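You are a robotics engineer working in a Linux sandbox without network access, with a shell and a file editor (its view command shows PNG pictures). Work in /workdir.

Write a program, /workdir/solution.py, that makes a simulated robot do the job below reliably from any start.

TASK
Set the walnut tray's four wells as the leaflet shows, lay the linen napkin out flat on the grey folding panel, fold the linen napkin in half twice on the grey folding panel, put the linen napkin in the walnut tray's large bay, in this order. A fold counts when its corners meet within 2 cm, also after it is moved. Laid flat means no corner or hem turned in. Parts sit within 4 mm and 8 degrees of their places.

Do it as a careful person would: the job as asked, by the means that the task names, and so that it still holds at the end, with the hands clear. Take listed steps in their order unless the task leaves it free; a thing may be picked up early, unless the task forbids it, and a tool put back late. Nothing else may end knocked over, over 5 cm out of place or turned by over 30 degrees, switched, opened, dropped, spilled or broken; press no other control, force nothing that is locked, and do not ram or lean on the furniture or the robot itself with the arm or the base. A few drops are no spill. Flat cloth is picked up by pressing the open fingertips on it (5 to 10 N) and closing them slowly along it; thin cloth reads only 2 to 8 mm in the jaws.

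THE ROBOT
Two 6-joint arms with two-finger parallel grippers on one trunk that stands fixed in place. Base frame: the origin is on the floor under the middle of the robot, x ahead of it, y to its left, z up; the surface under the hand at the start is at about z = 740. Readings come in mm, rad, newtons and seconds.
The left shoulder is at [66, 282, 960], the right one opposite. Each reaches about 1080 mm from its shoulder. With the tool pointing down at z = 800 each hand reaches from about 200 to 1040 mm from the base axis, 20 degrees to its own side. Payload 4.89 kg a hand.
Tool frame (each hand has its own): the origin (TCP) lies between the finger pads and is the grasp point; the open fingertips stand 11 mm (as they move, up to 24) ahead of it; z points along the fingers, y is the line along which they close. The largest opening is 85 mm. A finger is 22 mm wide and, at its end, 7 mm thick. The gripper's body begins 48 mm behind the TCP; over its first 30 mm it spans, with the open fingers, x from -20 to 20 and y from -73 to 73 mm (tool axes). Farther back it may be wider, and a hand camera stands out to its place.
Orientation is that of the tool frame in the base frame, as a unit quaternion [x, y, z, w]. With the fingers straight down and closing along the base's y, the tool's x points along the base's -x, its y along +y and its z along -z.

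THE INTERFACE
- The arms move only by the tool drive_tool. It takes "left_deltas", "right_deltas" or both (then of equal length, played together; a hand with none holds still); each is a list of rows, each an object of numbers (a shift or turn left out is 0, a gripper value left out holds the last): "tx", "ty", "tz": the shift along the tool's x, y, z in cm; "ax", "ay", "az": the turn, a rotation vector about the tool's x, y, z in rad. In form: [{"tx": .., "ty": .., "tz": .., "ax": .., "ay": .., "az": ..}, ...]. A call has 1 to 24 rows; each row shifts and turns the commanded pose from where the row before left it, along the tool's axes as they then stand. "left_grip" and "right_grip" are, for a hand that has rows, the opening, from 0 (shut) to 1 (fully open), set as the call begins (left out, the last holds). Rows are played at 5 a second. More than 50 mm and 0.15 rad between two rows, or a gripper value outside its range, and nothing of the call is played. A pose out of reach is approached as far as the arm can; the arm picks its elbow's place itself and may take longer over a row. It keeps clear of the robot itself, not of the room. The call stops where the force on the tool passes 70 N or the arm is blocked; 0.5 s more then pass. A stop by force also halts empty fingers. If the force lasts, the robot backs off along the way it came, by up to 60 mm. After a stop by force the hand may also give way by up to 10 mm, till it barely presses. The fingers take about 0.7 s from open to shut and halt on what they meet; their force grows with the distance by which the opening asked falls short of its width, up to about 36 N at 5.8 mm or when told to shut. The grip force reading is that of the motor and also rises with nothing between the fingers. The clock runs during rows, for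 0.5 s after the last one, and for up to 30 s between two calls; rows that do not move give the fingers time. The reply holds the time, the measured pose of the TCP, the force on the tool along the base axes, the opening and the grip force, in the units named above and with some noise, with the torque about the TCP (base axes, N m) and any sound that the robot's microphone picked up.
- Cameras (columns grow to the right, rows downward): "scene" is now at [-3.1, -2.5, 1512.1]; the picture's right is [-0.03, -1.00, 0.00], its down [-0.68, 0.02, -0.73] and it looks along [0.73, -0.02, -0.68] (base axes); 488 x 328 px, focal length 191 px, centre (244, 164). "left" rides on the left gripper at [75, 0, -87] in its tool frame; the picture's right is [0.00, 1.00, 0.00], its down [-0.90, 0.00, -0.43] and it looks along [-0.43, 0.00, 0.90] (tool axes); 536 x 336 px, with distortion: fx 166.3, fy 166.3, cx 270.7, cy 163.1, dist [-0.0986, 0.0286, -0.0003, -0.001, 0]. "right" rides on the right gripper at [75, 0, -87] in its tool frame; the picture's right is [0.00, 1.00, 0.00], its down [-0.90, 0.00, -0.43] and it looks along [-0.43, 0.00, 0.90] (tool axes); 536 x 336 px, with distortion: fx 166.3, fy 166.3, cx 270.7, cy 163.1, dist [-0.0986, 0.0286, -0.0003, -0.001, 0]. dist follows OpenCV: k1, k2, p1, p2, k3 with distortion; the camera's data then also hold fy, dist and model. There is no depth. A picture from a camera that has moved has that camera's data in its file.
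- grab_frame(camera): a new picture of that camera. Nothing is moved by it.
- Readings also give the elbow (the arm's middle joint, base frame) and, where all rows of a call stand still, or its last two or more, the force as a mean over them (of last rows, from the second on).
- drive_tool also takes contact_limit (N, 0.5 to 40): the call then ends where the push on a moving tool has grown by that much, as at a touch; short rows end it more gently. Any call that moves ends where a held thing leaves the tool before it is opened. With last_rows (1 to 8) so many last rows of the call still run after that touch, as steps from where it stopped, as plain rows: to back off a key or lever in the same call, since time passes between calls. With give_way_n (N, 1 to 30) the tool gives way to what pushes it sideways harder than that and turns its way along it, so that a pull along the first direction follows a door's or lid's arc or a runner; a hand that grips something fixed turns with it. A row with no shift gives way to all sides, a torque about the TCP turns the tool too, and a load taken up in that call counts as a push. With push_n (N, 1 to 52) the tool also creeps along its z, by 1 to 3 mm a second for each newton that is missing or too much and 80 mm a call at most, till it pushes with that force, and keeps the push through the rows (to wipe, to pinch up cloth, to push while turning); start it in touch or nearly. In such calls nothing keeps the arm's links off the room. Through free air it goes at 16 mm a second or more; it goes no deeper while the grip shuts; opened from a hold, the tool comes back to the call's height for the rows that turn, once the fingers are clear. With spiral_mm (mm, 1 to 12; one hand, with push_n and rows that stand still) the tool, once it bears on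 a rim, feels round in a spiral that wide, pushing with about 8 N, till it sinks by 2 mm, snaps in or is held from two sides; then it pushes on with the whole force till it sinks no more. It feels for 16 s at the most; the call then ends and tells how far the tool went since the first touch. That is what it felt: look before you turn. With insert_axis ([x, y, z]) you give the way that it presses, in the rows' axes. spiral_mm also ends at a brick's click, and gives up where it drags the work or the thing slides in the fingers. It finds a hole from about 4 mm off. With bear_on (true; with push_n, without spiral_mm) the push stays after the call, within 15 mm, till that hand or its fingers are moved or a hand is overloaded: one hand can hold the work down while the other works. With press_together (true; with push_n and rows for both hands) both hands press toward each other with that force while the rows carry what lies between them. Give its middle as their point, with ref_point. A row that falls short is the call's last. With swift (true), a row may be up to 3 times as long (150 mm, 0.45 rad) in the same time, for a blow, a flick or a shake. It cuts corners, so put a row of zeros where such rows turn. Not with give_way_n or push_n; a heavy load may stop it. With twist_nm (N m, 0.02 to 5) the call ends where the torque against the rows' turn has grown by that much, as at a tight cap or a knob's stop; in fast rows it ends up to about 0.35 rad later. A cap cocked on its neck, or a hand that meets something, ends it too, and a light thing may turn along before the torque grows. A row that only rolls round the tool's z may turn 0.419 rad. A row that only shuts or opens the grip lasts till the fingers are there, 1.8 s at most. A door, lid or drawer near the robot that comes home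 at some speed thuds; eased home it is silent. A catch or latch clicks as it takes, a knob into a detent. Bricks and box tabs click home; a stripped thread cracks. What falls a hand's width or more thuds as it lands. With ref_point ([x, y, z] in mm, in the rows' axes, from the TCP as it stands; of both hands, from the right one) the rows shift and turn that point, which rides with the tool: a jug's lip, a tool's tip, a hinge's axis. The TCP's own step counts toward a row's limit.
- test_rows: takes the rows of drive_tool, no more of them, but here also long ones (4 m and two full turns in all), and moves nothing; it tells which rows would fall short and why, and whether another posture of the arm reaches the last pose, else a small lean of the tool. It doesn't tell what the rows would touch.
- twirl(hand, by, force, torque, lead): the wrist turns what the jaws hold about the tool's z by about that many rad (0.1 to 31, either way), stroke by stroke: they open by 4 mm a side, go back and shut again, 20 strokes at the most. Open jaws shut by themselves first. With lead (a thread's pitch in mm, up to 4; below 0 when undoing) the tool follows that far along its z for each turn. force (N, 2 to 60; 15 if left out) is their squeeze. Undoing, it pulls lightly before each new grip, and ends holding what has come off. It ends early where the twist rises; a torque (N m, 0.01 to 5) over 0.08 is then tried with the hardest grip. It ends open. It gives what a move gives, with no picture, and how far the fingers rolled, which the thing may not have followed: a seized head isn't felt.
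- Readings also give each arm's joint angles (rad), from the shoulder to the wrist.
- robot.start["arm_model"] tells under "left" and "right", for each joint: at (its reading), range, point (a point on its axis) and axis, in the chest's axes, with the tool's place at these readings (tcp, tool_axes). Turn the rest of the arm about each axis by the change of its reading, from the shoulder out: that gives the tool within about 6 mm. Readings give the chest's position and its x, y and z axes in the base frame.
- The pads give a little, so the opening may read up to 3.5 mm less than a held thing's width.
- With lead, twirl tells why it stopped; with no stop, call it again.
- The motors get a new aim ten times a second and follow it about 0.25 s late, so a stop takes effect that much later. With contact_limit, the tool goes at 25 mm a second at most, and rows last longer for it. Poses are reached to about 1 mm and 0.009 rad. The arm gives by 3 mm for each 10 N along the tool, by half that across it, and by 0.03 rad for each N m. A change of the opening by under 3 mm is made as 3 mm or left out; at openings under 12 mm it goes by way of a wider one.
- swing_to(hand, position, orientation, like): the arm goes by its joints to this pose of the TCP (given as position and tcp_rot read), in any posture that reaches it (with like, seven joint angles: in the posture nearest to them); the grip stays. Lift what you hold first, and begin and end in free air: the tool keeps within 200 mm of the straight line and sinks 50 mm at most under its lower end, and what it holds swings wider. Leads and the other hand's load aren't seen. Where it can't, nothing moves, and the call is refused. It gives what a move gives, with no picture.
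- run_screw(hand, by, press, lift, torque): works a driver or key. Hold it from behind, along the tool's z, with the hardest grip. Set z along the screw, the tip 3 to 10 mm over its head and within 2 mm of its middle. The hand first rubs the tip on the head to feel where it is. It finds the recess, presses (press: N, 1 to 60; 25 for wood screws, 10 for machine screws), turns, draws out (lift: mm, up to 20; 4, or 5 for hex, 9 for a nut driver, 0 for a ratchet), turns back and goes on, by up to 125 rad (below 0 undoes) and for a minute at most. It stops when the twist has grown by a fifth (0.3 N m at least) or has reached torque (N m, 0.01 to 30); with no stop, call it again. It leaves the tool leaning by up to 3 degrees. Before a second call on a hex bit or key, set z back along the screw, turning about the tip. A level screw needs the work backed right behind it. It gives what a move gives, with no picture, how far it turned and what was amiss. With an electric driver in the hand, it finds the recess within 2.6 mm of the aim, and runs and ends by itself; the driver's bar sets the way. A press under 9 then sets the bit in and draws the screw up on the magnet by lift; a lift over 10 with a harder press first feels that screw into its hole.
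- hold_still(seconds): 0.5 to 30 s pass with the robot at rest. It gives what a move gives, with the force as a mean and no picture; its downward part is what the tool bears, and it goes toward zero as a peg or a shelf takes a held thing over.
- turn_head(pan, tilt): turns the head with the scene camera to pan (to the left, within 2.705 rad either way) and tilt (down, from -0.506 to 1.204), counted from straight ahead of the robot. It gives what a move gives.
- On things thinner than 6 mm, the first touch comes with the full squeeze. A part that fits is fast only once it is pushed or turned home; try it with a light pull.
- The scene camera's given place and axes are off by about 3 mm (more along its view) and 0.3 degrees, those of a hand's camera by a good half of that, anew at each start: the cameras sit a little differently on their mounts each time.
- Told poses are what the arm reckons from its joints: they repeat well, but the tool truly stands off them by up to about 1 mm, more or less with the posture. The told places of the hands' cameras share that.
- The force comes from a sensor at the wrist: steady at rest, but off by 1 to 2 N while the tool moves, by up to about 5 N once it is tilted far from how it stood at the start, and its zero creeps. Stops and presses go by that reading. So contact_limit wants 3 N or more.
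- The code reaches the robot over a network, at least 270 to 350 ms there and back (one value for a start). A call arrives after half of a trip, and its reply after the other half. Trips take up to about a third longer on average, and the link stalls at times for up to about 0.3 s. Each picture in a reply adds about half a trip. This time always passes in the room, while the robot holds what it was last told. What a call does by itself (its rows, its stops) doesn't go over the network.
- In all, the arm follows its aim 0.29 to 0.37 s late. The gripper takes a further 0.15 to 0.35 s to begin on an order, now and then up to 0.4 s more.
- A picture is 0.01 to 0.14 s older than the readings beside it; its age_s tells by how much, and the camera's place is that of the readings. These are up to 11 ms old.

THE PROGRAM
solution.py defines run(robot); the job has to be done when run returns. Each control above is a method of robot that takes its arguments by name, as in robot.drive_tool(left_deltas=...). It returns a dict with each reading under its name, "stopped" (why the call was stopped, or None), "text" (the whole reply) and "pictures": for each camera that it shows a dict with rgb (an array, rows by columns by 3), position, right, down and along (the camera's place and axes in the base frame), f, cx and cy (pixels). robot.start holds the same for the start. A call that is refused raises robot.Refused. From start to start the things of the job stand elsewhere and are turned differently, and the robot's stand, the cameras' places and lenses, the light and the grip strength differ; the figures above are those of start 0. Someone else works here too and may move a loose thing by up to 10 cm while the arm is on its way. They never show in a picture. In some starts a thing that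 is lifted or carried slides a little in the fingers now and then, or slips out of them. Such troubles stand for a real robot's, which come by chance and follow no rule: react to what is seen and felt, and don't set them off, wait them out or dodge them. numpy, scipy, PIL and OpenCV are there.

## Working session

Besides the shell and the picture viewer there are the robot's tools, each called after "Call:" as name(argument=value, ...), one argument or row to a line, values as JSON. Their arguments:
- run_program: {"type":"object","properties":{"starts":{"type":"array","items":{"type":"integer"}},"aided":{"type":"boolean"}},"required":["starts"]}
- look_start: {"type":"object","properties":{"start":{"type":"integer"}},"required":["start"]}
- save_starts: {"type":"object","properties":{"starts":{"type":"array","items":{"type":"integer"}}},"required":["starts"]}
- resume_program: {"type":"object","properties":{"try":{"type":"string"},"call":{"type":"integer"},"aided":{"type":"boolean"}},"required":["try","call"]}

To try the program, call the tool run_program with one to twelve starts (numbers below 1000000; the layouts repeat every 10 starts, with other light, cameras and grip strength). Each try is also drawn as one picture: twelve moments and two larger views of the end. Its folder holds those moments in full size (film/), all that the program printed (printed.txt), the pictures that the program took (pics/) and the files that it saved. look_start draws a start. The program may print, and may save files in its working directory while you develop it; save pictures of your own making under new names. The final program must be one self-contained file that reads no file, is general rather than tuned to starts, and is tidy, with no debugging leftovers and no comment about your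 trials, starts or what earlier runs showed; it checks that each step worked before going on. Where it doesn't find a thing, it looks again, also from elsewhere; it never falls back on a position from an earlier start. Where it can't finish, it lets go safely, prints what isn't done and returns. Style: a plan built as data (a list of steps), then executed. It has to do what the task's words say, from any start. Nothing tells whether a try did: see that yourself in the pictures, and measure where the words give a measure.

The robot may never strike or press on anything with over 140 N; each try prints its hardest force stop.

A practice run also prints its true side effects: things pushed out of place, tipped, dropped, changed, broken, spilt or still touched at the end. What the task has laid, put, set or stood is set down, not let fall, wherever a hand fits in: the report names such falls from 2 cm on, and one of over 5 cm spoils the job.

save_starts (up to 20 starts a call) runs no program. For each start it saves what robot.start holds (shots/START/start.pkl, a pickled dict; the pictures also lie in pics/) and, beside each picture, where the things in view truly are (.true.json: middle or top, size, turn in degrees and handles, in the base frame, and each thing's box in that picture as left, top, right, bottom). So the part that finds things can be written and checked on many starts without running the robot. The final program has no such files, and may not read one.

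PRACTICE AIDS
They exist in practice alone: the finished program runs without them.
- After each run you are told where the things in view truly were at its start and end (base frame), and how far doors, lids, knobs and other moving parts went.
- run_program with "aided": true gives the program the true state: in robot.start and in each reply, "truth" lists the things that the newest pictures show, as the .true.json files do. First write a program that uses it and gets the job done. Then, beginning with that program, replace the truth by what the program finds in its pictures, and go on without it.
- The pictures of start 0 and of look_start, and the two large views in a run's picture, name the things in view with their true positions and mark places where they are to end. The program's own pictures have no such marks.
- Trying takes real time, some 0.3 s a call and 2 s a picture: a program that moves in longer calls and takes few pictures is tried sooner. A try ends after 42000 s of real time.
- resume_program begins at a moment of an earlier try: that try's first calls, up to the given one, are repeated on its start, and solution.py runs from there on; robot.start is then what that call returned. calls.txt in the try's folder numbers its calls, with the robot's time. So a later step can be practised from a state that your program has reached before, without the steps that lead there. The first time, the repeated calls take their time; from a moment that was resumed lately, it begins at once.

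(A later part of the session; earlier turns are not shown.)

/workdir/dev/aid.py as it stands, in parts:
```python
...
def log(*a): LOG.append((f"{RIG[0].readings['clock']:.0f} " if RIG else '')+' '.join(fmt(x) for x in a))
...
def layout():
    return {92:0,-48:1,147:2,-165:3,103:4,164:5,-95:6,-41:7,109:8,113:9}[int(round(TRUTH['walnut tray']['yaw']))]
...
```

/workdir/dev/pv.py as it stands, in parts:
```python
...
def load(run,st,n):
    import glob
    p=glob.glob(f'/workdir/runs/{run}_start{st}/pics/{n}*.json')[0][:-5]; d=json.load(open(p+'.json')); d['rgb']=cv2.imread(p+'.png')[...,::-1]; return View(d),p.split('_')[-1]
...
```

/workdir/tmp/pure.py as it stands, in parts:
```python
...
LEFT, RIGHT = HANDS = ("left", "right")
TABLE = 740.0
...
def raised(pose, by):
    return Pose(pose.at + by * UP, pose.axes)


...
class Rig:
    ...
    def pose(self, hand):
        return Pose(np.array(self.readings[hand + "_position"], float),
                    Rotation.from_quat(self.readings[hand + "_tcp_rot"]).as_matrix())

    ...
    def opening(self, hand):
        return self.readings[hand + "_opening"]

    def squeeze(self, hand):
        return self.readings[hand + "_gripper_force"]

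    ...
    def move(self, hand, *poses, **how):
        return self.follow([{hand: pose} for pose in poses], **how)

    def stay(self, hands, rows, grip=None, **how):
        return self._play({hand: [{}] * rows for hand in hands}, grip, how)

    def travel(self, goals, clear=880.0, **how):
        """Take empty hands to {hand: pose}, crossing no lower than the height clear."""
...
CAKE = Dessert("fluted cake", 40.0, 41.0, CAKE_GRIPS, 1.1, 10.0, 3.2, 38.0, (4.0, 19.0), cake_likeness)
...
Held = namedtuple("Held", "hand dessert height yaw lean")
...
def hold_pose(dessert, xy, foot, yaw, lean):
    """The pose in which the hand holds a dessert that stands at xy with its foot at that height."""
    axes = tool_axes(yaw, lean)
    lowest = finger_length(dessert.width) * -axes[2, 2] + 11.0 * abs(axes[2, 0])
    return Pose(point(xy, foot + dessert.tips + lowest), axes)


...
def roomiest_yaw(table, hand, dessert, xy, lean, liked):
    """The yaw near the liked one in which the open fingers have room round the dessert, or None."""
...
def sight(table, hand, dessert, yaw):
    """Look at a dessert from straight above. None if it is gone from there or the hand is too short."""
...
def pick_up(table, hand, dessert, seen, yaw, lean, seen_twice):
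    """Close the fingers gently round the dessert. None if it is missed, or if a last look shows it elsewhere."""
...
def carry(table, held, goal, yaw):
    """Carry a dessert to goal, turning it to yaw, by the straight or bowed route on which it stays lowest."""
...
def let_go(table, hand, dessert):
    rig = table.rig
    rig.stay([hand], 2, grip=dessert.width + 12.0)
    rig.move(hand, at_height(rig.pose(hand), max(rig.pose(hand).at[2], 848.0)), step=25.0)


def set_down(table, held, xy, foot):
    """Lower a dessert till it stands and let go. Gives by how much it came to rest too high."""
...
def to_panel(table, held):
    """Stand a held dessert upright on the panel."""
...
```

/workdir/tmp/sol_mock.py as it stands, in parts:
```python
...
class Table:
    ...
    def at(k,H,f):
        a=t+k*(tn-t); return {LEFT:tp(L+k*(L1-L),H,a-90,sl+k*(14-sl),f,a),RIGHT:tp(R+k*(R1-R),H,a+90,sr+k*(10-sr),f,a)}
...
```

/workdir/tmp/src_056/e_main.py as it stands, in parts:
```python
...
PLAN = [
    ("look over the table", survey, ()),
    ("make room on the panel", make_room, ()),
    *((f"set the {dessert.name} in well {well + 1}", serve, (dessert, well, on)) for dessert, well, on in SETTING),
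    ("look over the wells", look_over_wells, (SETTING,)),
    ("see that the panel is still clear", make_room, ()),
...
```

```bash
cd /workdir && cat dev/sh.py; cat > dev/t73.py <<'E'
import sys,glob,pickle,numpy as np
for d in sorted(glob.glob(f'/workdir/runs/{sys.argv[1]}_*')):
    S=[s for p in sorted(glob.glob(d+'/shots*.pkl')) for s in pickle.load(open(p,'rb'))]
    last=None;o=[]
    for i,s in enumerate(S):
        t=s['truth'].get('slate platter')
        if not t: continue
        c=np.array([*t['centre'][:2],t['yaw']])
        if last is not None and abs(c-last).max()>1.5: o.append(f"#{i} {S[i-1]['tag']}->{s['tag']} t{S[i-1]['t']:.0f}-{s['t']:.0f} {c-last}")
        last=c
    print(d[-3:],'; '.join(o))
E
python3 dev/t73.py 056; cat src/d_napkin.py
```

```text
import glob,pickle,cv2,numpy as np
def shots(run,st):
    S=sum((pickle.load(open(f,'rb')) for f in sorted(glob.glob(f'/workdir/runs/{run}_start{st}/shots*.pkl'))),[])
    for s in S:
        if isinstance(s['pic']['rgb'],bytes): s['pic']['rgb']=cv2.imdecode(np.frombuffer(s['pic']['rgb'],np.uint8),1)
    return S
def starts(run): return sorted(int(d.split('start')[1]) for d in glob.glob(f'/workdir/runs/{run}_start*'))
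760 #41 look_at_near_hem->look_at_panel t428-474 [15. -1.  0.]
761 #40 look_at_near_hem->look_at_panel t397-441 [ 8.  9. -4.]
762 #38 look_at_near_hem->look_at_panel t354-397 [16.  2. -1.]
763 #49 look_at_near_hem->look_at_panel t503-548 [18. -1.  0.]
764 #37 look_at_near_hem->look_at_panel t399-444 [ 8.  9. -4.]
765 #37 look_at_near_hem->look_at_panel t361-404 [10. 10. -6.]
766 #46 look_at_near_hem->look_at_panel t379-423 [14. -1.  1.]
767 #47 look_at_near_hem->look_at_near_hem t449-475 [19.  0.  0.]; #48 look_at_near_hem->look_at_panel t475-519 [10.  1.  1.]
768 #41 look_at_near_hem->look_at_panel t421-470 [15. -1.  0.]
769 #42 look_at_near_hem->look_at_panel t423-468 [10.  7. -5.]
772 #39 look_at_near_hem->look_at_panel t377-425 [16.  1.  0.]
773 


# ---------------------------------------------------------------- hands on cloth

def tip_pose(xy, height, axes):
    """The pose that has the shut fingertips over xy, their lowest edge that high above the table."""
    lowest = 11.0 * abs(axes[2, 0]) + 7.0 * abs(axes[2, 1])
    return advanced(Pose(point(xy, TABLE + height + lowest), axes), -finger_length(0.0))


def fingertips(rig, hand):
    return advanced(rig.pose(hand), finger_length(0.0)).at[:2]


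def each(poses, change, *by):
    return {hand: change(pose, *by) for hand, pose in poses.items()}


def least_lean(hand, places, axes, to, least=0):
    """The least lean toward the heading to with which the fingertips reach all places, each an (xy, height)."""
    for lean in range(least, 71):
        if all(reaches(hand, tip_pose(xy, height, tipped(axes, lean, to))) for xy, height in places):
            return lean
    raise Trouble("the napkin is out of reach")


def reaching(hand, xy, height, yaw, to=None):
    """The most upright pose with the fingertips over xy; unless told otherwise it leans away from the shoulder."""
    to = heading(xy - SHOULDER[hand][:2]) if to is None else to
    lean = least_lean(hand, [(xy, height), (xy, height + 40.0)], tool_axes(yaw), to)
    return tip_pose(xy, height, tipped(tool_axes(yaw), lean, to))


def press_on(rig, poses, opening, force):
    """Set the fingertips on the cloth and press. Gives the poses in which they were meant to touch."""
    poses = each(poses, advanced, finger_length(0.0) - finger_length(opening))
    rig.travel(each(poses, raised, 40.0), grip=opening, clear=845.0)
    rig.follow([each(poses, raised, 7.0)], step=11.0, contact_limit=12.0)
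    rig.stay(poses, 6, push_n=force)
    return poses


def lift_off(rig, hands):
    """Take pressing fingertips off the cloth. Shut ones part first, since cloth can catch between them."""
    if any(rig.opening(hand) < 5.0 for hand in hands):
        rig.follow([each(rig.poses(hands), raised, 5.0)])
        rig.stay(hands, 1, grip=16.0)
    rig.follow([each(rig.poses(hands), raised, 50.0)], step=20.0)


def pinch(rig, poses, opening, force):
    """Pinch up the cloth. Lets go again and gives False unless every hand has some."""
    press_on(rig, poses, opening, force)
    rig.stay(poses, 3, grip=0.0, push_n=force)
    rig.stay(poses, 1)
    if holds_cloth(rig, poses):
        return True
    release(rig, poses, 30.0)
    return False


def holds_cloth(rig, hands):
    return all(0.6 < rig.opening(hand) < 14.0 for hand in hands)


def lead(rig, stations, step, settle=0):
    """Lead held cloth through stations."""
    hands = list(stations[0])
    stop = rig.follow(stations, step=step, settle=settle, holds=lambda: holds_cloth(rig, hands))
    if stop or not holds_cloth(rig, hands):
        raise Trouble(stop or "the napkin slipped out of the fingers")


def release(rig, hands, opening, back=45.0):
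    rig.stay(hands, 1, grip=opening)
    rig.follow([each(rig.poses(hands), advanced, -back)], step=15.0)


def drag(rig, path, opening, force, step):
    """Press the left fingertips on the cloth and slide it along a path of (xy, yaw)."""
    rig.rest(RIGHT)
    poses = [reaching(LEFT, xy, 0.0, yaw) for xy, yaw in path]
    press_on(rig, {LEFT: poses[0]}, opening, force)
    sunk = rig.pose(LEFT).at[2] - poses[0].at[2]
    rig.move(LEFT, *(raised(pose, sunk) for pose in poses[1:]), step=step, push_n=force, settle=2)
    lift_off(rig, [LEFT])


def look_at_napkin(table, hand, xy, z, box, about=0.0, level=TABLE + 3.0):
    """The napkin as a hand's camera sees it from the height z over xy, or from a little farther back."""
    table.rig.rest(other(hand))
    for back in (0.0, 40.0):
        cloth = find_cloth(table.rig.look_down(hand, np.array(xy) - (back, 0.0), z + back), *box, level, about)
        if cloth is not None:
            table.napkin = cloth
            return cloth
    table.seek_napkin()
    return table.napkin


def look_at_panel(table, y):
    return look_at_napkin(table, RIGHT, (table.panel[0][0] + 80.0, y), 1110.0,
                          ((WORKTOP[0][0], y - 260.0), (WORKTOP[1][0], y + 260.0)))


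# ---------------------------------------------------------------- laying the napkin out

HELD_APART = 270.0

# The way of the held corners as (x from the panel's near edge, height): the far hem touches first and is drawn flat.
LAYING_PATH = ((372.0, 288.0), (280.0, 258.0), (220.0, 195.0), (135.0, 105.0), (82.0, 50.0), (52.0, 20.0),
               (38.0, 8.0), (26.0, 4.0))


def napkin_place(table):
    """Where the flat napkin's middle is to lie: clear of the tray, on the panel, between the arms."""
    (near, _), (_, left) = table.panel
    y = min(max(-75.0, table.tray_reach() + TRAY_MARGIN + NAPKIN / 2), left - PANEL_MARGIN - NAPKIN / 2)
    return np.array([near + NAPKIN / 2 + 8.0, y])


def look_at_near_hem(table):
    """The right and the left corner of the napkin's near hem."""
    if table.napkin is None:
        table.seek_napkin()
    for _ in range(3):
        low, high = table.napkin.outline.min(axis=0), table.napkin.outline.max(axis=0)
        x, y = low[0] - 10.0, (low[1] + high[1]) / 2
        box = (WORKTOP[0][0], y - 320.0), (1160.0, y + 320.0)
        corners = look_at_napkin(table, LEFT, (x, y), 1040.0, box).near_corners()
        if all(abs(corner.tip[1] - y) < 250.0 and corner.tip[0] > x - 90.0 for corner in corners):
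            break
    return corners


def draw_onto_panel(table, corner):
    """Slide the napkin by its near right corner: sideways onto the panel, then nearer. That straightens its hem.

    The fingers press close to the tip and turn with the cloth, so that the corner cannot rear up and fall over.
    """
    (near, _), (_, left) = table.panel
    start = corner.tip + 24.0 * corner.inward
    goal = np.array([min(start[0], near + 195.0), min(start[1] - 70.0, left - 120.0)])
    goal[1] = max(goal[1], table.tray_reach() + 60.0)
    places = [start, np.array([start[0], min(start[1], left + 5.0)]), goal]
    turn = np.clip(45.0 - heading(corner.inward), -35.0, 35.0) / max(gap(start, goal), 70.0)
    drag(table.rig, [(xy, -60.0 - turn * gap(xy, goal)) for xy in places], 0.0, 9.0, 15.0)
    table.napkin.outline += goal - start


def corner_hold(hand, corner):
    """The pose for pinching a near corner across the near hem."""
    yaw = heading(corner.inward) + (45.0 if hand == RIGHT else -45.0)
    return reaching(hand, corner.tip + 20.5 * corner.inward, 0.0, yaw)


def take_near_corners(table):
    for attempt in range(7):
        right, left = look_at_near_hem(table)
        straight = abs(gap(right.tip, left.tip) - NAPKIN) < 22.0
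        if right.tip[1] > table.panel[1][1] - 100.0 or not straight and attempt < 3:
            draw_onto_panel(table, right)
        elif pinch(table.rig, {LEFT: corner_hold(LEFT, left), RIGHT: corner_hold(RIGHT, right)}, 36.0, 7.0):
            return
    raise Trouble("the napkin's near corners cannot be taken")


def both_corners(xy, height, apart=HELD_APART, turn=0.0):
    half = toward(turn + 90.0) * apart / 2
    return {LEFT: reaching(LEFT, xy + half, height, turn - 90.0, turn),
            RIGHT: reaching(RIGHT, xy - half, height, turn + 90.0, turn)}


def spread(table):
    """Let the napkin hang out from its near corners and lay it down toward the robot."""
    rig, near, y = table.rig, table.panel[0][0], napkin_place(table)[1] + 8.0
    left, right = (fingertips(rig, hand) for hand in HANDS)
    halfway = both_corners((left + right) / 2 + (20.0, 0.0), 130.0, (gap(left, right) + HELD_APART) / 2,
                           (heading(left - right) - 90.0) / 2)
    lead(rig, [each(rig.poses(HANDS), raised, 20.0)], 12.0)
    lead(rig, [halfway, both_corners(np.array([near + 280.0, y]), 340.0)], 28.0, settle=8)
    lead(rig, [both_corners(np.array([near + 378.0, y]), 305.0)], 28.0, settle=8)
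    lead(rig, [both_corners(np.array([near + x, y]), height) for x, height in LAYING_PATH], 16.0)
    release(rig, HANDS, 36.0)


def press_corners(rig, cloth):
    """Press out the kinks that the pinches have left in the near corners."""
    _, right, left, _ = cloth.tips
    along = unit(left - right)
    inward, yaw = -12.0 * across(along), heading(along)
    press_on(rig, {LEFT: reaching(LEFT, left - 20.0 * along + inward, 0.0, yaw - 180.0),
                   RIGHT: reaching(RIGHT, right + 20.0 * along + inward, 0.0, yaw)}, 10.0, 12.0)
    lift_off(rig, HANDS)


def pull_square(rig, cloth, place):
    """Stretch the shorter diagonal, and with it bring the napkin straight onto its place."""
    ends, way = ([3, 1], -135.0) if cloth.skew() > 0.0 else ([2, 0], -45.0)
    left, right = cloth.tips[ends]
    along = unit(right - left)
    spreading = (1.5 + 0.46 * min(abs(cloth.skew()), 30.0)) * along + np.clip(175.0 * (toward(way) - along), -8.0, 8.0)
    shift = np.clip(place - cloth.middle, -12.0, 12.0)
    press_on(rig, {LEFT: reaching(LEFT, left + 45.0 * along, 0.0, -30.0),
                   RIGHT: reaching(RIGHT, right - 45.0 * along, 0.0, 60.0)}, 0.0, 12.0)
    rig.follow([{LEFT: shifted(rig.pose(LEFT), shift - spreading), RIGHT: shifted(rig.pose(RIGHT), shift + spreading)}],
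               step=2.0, push_n=12.0, settle=3)
    lift_off(rig, HANDS)


def lies_flat(cloth, slack=0.0):
    return cloth.sides().min() > NAPKIN - 20.0 - slack and cloth.bluntness().max() < 13.0 + slack


def lay_out(table):
    """Lay the napkin flat and square on the panel."""
    rig, place = table.rig, napkin_place(table)
    for _ in range(3):
        take_near_corners(table)
        spread(table)
        cloth = look_at_panel(table, place[1])
        if not lies_flat(cloth, slack=30.0):
            continue
        press_corners(rig, cloth)
        cloth = look_at_panel(table, place[1])
        for _ in range(2):
            if abs(cloth.skew()) > 7.0 or gap(cloth.middle, place) > 8.0:
                pull_square(rig, cloth, place)
                cloth = look_at_panel(table, place[1])
        if lies_flat(cloth):
            return
    raise Trouble("the napkin does not lie flat")


# ---------------------------------------------------------------- the first fold

# The way of the held crease as (y from where it is to lie, height): both halves touch first and are drawn flat.
FIRST_FOLD_PATH = ((-245.0, 145.0), (-135.0, 109.0), (-85.0, 60.0), (-35.0, 20.0), (-15.0, 4.0))
HANGING_HALF = 157.0


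def is_halved(cloth):
    right, near, left, far = cloth.sides()
    return max(near, far) < NAPKIN / 2 + 8.0 and max(right, left) < NAPKIN + 10.0 and cloth.bluntness().max() < 13.0


def fold_once(table):
    """Pinch both ends of the napkin's middle line, let the halves hang together and lay them down to the right."""
    rig, cloth = table.rig, table.napkin
    crease = min(max(-10.0, table.tray_reach() + 255.0), table.panel[1][1] - 20.0)
    path = [(crease - 260.0, HANGING_HALF)] + [(crease + y, height) for y, height in FIRST_FOLD_PATH]
    for _ in range(3):
        near, far = cloth.tips[[1, 2]].mean(axis=0), cloth.tips[[0, 3]].mean(axis=0)
        along = unit(far - near)
        starts = {LEFT: near + 15.0 * along, RIGHT: far - 5.0 * along}
        xs = {LEFT: table.panel[0][0] + 30.0, RIGHT: table.panel[0][0] + 30.0 + gap(*starts.values())}
        leans = {hand: least_lean(hand, [(starts[hand], HANGING_HALF)] + [((xs[hand], y), z) for y, z in path],
                                  tool_axes(0.0), 0.0, least) for hand, least in ((LEFT, 10), (RIGHT, 17))}
        holds = {hand: tip_pose(starts[hand], 0.0, tool_axes(heading(along), leans[hand])) for hand in HANDS}
        if pinch(rig, holds, 56.0, 9.0):
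            break
        cloth = look_at_panel(table, cloth.middle[1])
    else:
        raise Trouble("the napkin's middle line cannot be taken")
    stations = [{hand: tip_pose((xs[hand], y), height, tool_axes(0.0, leans[hand])) for hand in HANDS}
                for y, height in path]
    lead(rig, [each(holds, raised, 25.0), each(holds, raised, HANGING_HALF), stations[0]], 18.0, settle=6)
    lead(rig, stations[1:], 14.0)
    release(rig, HANDS, 30.0)
    if not is_halved(look_at_panel(table, crease - NAPKIN / 4)):
        raise Trouble("the corners of the first fold do not meet")


# ---------------------------------------------------------------- the second fold

# Layers are taken together by their faces where they stand out over the table's edge, too little to droop.
HEM_OVERHANG, CORNER_OVERHANG = 17.0, 33.0
SCOOP_LEAN, SCOOP_OPENING = 72.0, 60.0

# How the fingers shut there, as (x from the table's edge, height, opening). At the corners they come in low and draw
# back as they shut, so that the lower finger strokes a drooping one outward.
ON_HEM = ((-4.0, -1.5, 0.0),)
ON_CORNERS = ((10.0, -13.0, SCOOP_OPENING), (6.0, -1.5, 45.0), (1.0, -1.5, 30.0), (-3.0, -1.5, 15.0), (-6.0, -1.5, 0.0))

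# The way of the held hem as (x from the table's edge, height, lean).
SECOND_FOLD_PATH = ((0.0, 43.0, 60.0), (8.0, 110.0, 35.0), (5.0, 170.0, 10.0), (35.0, 140.0, -5.0),
                    (92.0, 85.0, -20.0))


def seek_edge(table):
    near = table.panel[0][0]
    table.rig.rest(LEFT)
    for y in (-90.0, -200.0, 20.0):
        table.edge = find_edge(table.rig.look_down(RIGHT, np.array([near, y]), 1020.0))
        if table.edge is not None and table.edge < near:
            return
    raise Trouble("the table's edge is not seen")


def look_at_overhang(table, y, depth=150.0, about=0.0):
    """The napkin's part that lies within that depth of the table's edge."""
    box = (table.edge - 70.0, y - 150.0), (table.edge + depth, y + 150.0)
    return look_at_napkin(table, RIGHT, (table.edge + 40.0, y), 1020.0, box, about, TABLE + 1.0)


def scoop(table, holds, shutting, most):
    """Come in from beyond the table's edge and shut the fingers on what stands out.

    holds(x, height, lean) gives the hands' poses; most is the widest opening that a clean hold reads.
    """
    rig = table.rig
    above, before = holds(table.edge - 39.0, 85.0, 45.0), holds(table.edge - 36.0, shutting[0][1], SCOOP_LEAN)
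    hands = list(above)
    rig.travel(above, grip=SCOOP_OPENING, clear=850.0)
    rig.follow([before])
    for x, height, opening in shutting:
        rig.follow([holds(table.edge + x, height, SCOOP_LEAN)], step=10.0, contact_limit=6.0)
        rig.stay(hands, 2, grip=opening)
    if holds_cloth(rig, hands) and rig.opening(RIGHT) < most:
        return True
    rig.stay(hands, 2, grip=SCOOP_OPENING)
    rig.follow([before, above], step=20.0)
    return False


def hem_over_edge(table, overhang):
    """Slide the once-folded napkin till its near hem stands out that far. Gives the hem's right and left end."""
    cloth = table.napkin
    for _ in range(5):
        _, right, left, _ = cloth.corners
        middle, inward = (right + left) / 2, -across(unit(left - right))
        if abs(table.edge - overhang - middle[0]) < 2.5 and abs(right[0] - left[0]) < 5.0:
            return right, left
        goal = np.array([table.edge - overhang + 74.0, middle[1]])
        drag(table.rig, [(middle + 74.0 * inward, heading(inward)), (goal, 0.0)], 70.0, 8.0, 7.0)
        cloth = look_at_overhang(table, middle[1])
    raise Trouble("the napkin cannot be slid to the table's edge")


def hem_holds(right, left):
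    """The poses of both hands on a hem between these y, leaning apart so that they have room side by side."""
    def holds(x, height, lean, aside=0.0):
        back = 2.0 * math.sin(math.radians(lean))
        return {LEFT: tip_pose((x - back, left - 18.0 + aside), height, tipped(tool_axes(-90.0, 22.0), lean, 0.0)),
                RIGHT: tip_pose((x, right + 16.0 + aside), height, tipped(tool_axes(90.0, 11.0), lean, 0.0))}
    return holds


def far_corner(table, expected):
    """The folded napkin's far right corner, seen past the fingers that hold its near hem."""
    cloth = find_cloth(table.rig.view(RIGHT), expected - (70.0, 40.0), expected + (50.0, 110.0))
    if cloth is None or gap(cloth.corners[0], expected) > 25.0:
        return expected
    return cloth.corners[0]


def is_quartered(cloth, slack=0.0):
    return cloth.sides().max() < NAPKIN / 2 + 14.0 + slack and cloth.bluntness().max() < 15.0 + slack


def look_at_pack(table, y):
    near = table.panel[0][0]
    return look_at_napkin(table, RIGHT, (near + 60.0, y), 1020.0, ((near - 80.0, y - 180.0), (near + 330.0, y + 180.0)),
                          level=TABLE + 6.0)


def fold_again(table):
    """Take the near hem by both layers and lay it over onto the far hem."""
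    rig = table.rig
    seek_edge(table)
    for overhang in (HEM_OVERHANG, HEM_OVERHANG - 3.0, HEM_OVERHANG + 2.0):
        right, left = hem_over_edge(table, overhang)
        holds = hem_holds(right[1], left[1])
        if scoop(table, holds, ON_HEM, 6.0):
            break
        look_at_overhang(table, (right[1] + left[1]) / 2)
    else:
        raise Trouble("the napkin's hem cannot be taken")
    lead(rig, [holds(table.edge + x, height, lean) for x, height, lean in SECOND_FOLD_PATH], 16.0, settle=2)
    far = far_corner(table, right + (NAPKIN - 92.0, 0.0))
    x, aside = far[0] - (table.edge - right[0]) - 2.0, far[1] - right[1]
    lead(rig, [holds(x - 17.0, 37.0, -29.0, aside), holds(x, 10.0, -31.0, aside)], 9.0)
    release(rig, HANDS, 16.0, back=25.0)
    if not is_quartered(look_at_pack(table, far[1] + NAPKIN / 4)):
        raise Trouble("the corners of the second fold do not meet")


# ---------------------------------------------------------------- into the bay

OVER_DESSERTS = 275.0

# The way of the held corners as (distance past the bay's middle, height over its floor, lean backward).
BAY_PATH = ((0.0, OVER_DESSERTS, 0.0), (-90.0, 220.0, 0.0), (-130.0, 204.0, 0.0), (-128.0, 190.0, 0.0),
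            (-46.0, 146.0, 0.0), (9.0, 92.0, 12.0), (56.0, 36.0, 36.0), (80.0, 11.0, 36.0))


def look_at_corners(table, y):
    """The folded napkin with its four corners toward the robot; these count as its first corner."""
    return look_at_overhang(table, y, 230.0, -135.0)


def corners_over_edge(table, overhang):
    """Turn and slide the folded napkin till its four corners stand out over the table's edge. Gives their place."""
    cloth = table.napkin
    y = min(cloth.middle[1], table.panel[1][1] - 125.0)
    for _ in range(5):
        corner = cloth.corners[0]
        turn = wrapped(180.0 - heading(corner - cloth.middle))
        if abs(table.edge - overhang - corner[0]) < 3.0 and abs(turn) < 8.0:
            return corner
        goal = np.array([table.edge - overhang + gap(corner, cloth.middle), y])
        aside = np.array([cloth.middle[0], y])
        stages = [(aside, -30.0 - turn), (goal + (overhang + 6.0, 0.0), -30.0)] if abs(turn) > 20.0 else []
        drag(table.rig, [(cloth.middle, -30.0 - turn), *stages, (goal, -30.0)], 60.0, 8.0, 7.0)
        cloth = look_at_corners(table, y)
    raise Trouble("the napkin cannot be slid to the table's edge")


def corner_holds(y):
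    return lambda x, height, lean: {RIGHT: tip_pose((x, y), height, tipped(tool_axes(-90.0), lean, 0.0))}


def along_diagonal(tray, way):
    """The poses for laying the napkin into the bay toward the heading way, and how far they lean just to reach."""
    middle, poses, leans = tray.place(np.add(Tray.BAY_MIDDLE, (0.0, 9.0))), [], []
    for past, height, lean in BAY_PATH:
        xy, height = middle + past * toward(way), height + Tray.FLOOR - TABLE
        axes, outward = tipped(tool_axes(way + 90.0), -lean, way), heading(xy - SHOULDER[RIGHT][:2])
        leans.append(least_lean(RIGHT, [(xy, height)], axes, outward))
        poses.append(tip_pose(xy, height, tipped(axes, leans[-1], outward)))
    return poses, max(leans)


def bay_path(tray):
    """The poses for laying the napkin into the bay along that diagonal on which it hangs straightest."""
    options = []
    for way in tray.turn + np.arange(45.0, 360.0, 90.0):
        with contextlib.suppress(Trouble):
            poses, lean = along_diagonal(tray, way)
            options.append((lean + 0.05 * abs(wrapped(way + 160.0)), poses))
    if not options:
        raise Trouble("the bay is out of reach")
    return min(options, key=lambda option: option[0])[1]


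def lies_in_bay(tray, cloth):
    return np.all(abs(tray.local(cloth.tips) - Tray.BAY_MIDDLE) < Tray.BAY_HALF)


def put_in_bay(table):
    """Take the folded napkin by its four corners and lay it into the tray."""
    rig = table.rig
    for overhang in (CORNER_OVERHANG, CORNER_OVERHANG - 4.0, CORNER_OVERHANG + 4.0):
        corner = corners_over_edge(table, overhang)
        holds = corner_holds(corner[1])
        if scoop(table, holds, ON_CORNERS, 7.0):
            break
        look_at_corners(table, corner[1])
    else:
        raise Trouble("the napkin's corners cannot be taken")
    lead(rig, [holds(table.edge + x, height, lean)
               for x, height, lean in ((0.0, 43.0, 60.0), (25.0, 110.0, 35.0), (70.0, OVER_DESSERTS + 7.0, 0.0))], 18.0)
    for _ in range(3):
        lead(rig, [{RIGHT: bay_path(table.tray)[0]}], 25.0, settle=4)
        view = rig.view(RIGHT)
        if table.tray.shows_in(view):
            break
        table.set_tray(table.tray.followed(view))
    lead(rig, [{RIGHT: pose} for pose in bay_path(table.tray)[1:]], 14.0)
    release(rig, [RIGHT], 18.0)
    bay = table.tray.place(Tray.BAY_MIDDLE)
    cloth = look_at_napkin(table, RIGHT, bay - (20.0, 0.0), 1040.0, (bay - 170.0, bay + 170.0), table.tray.turn,
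                           Tray.FLOOR + 6.0)
    if not (lies_in_bay(table.tray, cloth) and is_quartered(cloth, slack=10.0)):
        raise Trouble("the napkin does not lie folded in the bay")
```

```bash
cd /workdir && cat src/e_main.py | sed -n 1,60p; cat > dev/w6.py <<'E'

import random
def trial(table):
    rig=table.rig; rnd=random.Random(layout()); left=table.panel[1][1]
    spots=[np.array([720.,left-70.]),np.array([800.,left-130.])]
    def cake(): return TRUTH['fluted cake']
    def grab(hand,asks,tips,yaw,seen):
        d=CAKE._replace(tips=tips); pose=hold_pose(d,seen.xy,seen.foot,yaw,0.0)
        rig.travel({hand:raised(pose,45.)},clear=848.,grip=60.); off=rig.opening(hand)-60
        rig.move(hand,pose,step=8.,contact_limit=6.); o=[]
        for a in asks:
            rig.stay([hand],1,grip=max(43.2,a+4)); t=rig.readings['clock']
            rig.stay([hand],1,grip=a); r=[rig.readings['clock']-t,rig.opening(hand),rig.squeeze(hand)]
            rig.stay([hand],1); r+=[rig.opening(hand),rig.squeeze(hand)]; o.append([a]+[round(x,1) for x in r])
        return Held(hand,d,rig.pose(hand).at[2]-seen.foot,yaw,0.0),off,o
    for _ in range(4):
        seen=sight(table,LEFT,CAKE,0.0)
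        held=seen and pick_up(table,LEFT,CAKE,seen,roomiest_yaw(table,LEFT,CAKE,seen.xy,0.,0.),0.,False)
        if held: to_panel(table,held); break
    for k in range(23):
        hand=LEFT if k<12 else RIGHT
        yaw=rnd.uniform(-20,20)
        seen=sight(table,hand,CAKE,yaw) or sight(table,hand,CAKE,yaw)
        if seen is None or cake()['tilt']>3: log('LOST',cake()['tilt']); return
        seen=seen._replace(foot=cake()['foot_top_z'][0])
        if k>=20:
            tips,asks=[(4.,(42.,41.6,41.2,40.8,40.4,40.,39.6)),(7.,(41.2,40.8,40.4,40.,39.6,39.2)),(20.,(40.,39.6,39.2,38.8,38.4,38.,37.6,37.2))][k-20]
        else: tips,asks=10.,(39.2,38.8,38.4,38.0)[:1+k%4]
        held,off,o=grab(hand,asks,tips,yaw,seen); rel=(cake()['yaw']-yaw)%30
        goal=spots[k%2]; fs=[]; th=None
        if k<20:
            c=held
            for g,y in((spots[1-k%2]+(-60.,0.),yaw+40),(goal+(0.,-30.),yaw-40),(goal,yaw)):
                c=c and carry(table,c,g,y); fs.append(rig.squeeze(hand))
            if c: th=round(set_down(table,c,goal,TABLE),1)
            else: let_go(table,hand,CAKE)
        else: let_go(table,hand,CAKE)
        LOG.append('TRIAL '+repr(dict(k=k,hand=hand,off=round(off,1),tips=tips,rel=round(rel),o=o,fs=fs,th=th)))
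PLAN[:]=[PLAN[0],('trial',trial,())]
E
bash dev/build.sh dev/w6.py
```

```text
# ---------------------------------------------------------------- the plan

# Each dessert with its well and what it stands on. The wells count from the left for someone who has them in front of
# the bay, as on the leaflet.
SETTING = [(TUMBLER, 0, None), (MOUSSE, 1, None), (CAKE, 2, None), (PISTACHIO, 3, None), (RASPBERRY, 3, PISTACHIO)]

PLAN = [
    ("look over the table", survey, ()),
    ("make room on the panel", make_room, ()),
    *((f"set the {dessert.name} in well {well + 1}", serve, (dessert, well, on)) for dessert, well, on in SETTING),
    ("look over the wells", look_over_wells, (SETTING,)),
    ("see that the panel is still clear", make_room, ()),
    ("lay the napkin out flat on the panel", lay_out, ()),
    ("fold the napkin in half", fold_once, ()),
    ("fold the napkin in half again", fold_again, ()),
    ("put the napkin in the large bay", put_in_bay, ()),
    ("put the tray back", put_tray_back, ()),
    ("look over the wells once more", look_over_wells, (SETTING,)),
]


def let_go_safely(rig):
    """Lower whatever the hands still hold, open them and take them clear."""
    holding = [hand for hand in HANDS if 0.5 < rig.opening(hand) < 60.0]
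    if holding:
        rig.follow([{hand: at_height(rig.pose(hand), TABLE + 35.0) for hand in holding}], contact_limit=4.0)
        for hand in holding:
            rig.stay([hand], 2, grip=rig.opening(hand) + 15.0)
    rig.rest(*HANDS)


def run(robot):
    rig = Rig(robot)
    table = Table(rig)
    for number, (_, action, arguments) in enumerate(PLAN):
        try:
            action(table, *arguments)
        except (Trouble, robot.Refused) as trouble:
            print(f"Stopped: {trouble}. Not done:", "; ".join(step[0] for step in PLAN[number:]))
            try:
                let_go_safely(rig)
            except (Trouble, robot.Refused) as further:
                print(f"The hands may not be clear: {further}")
            return
    rig.rest(*HANDS)
    print("All steps are done.")
```

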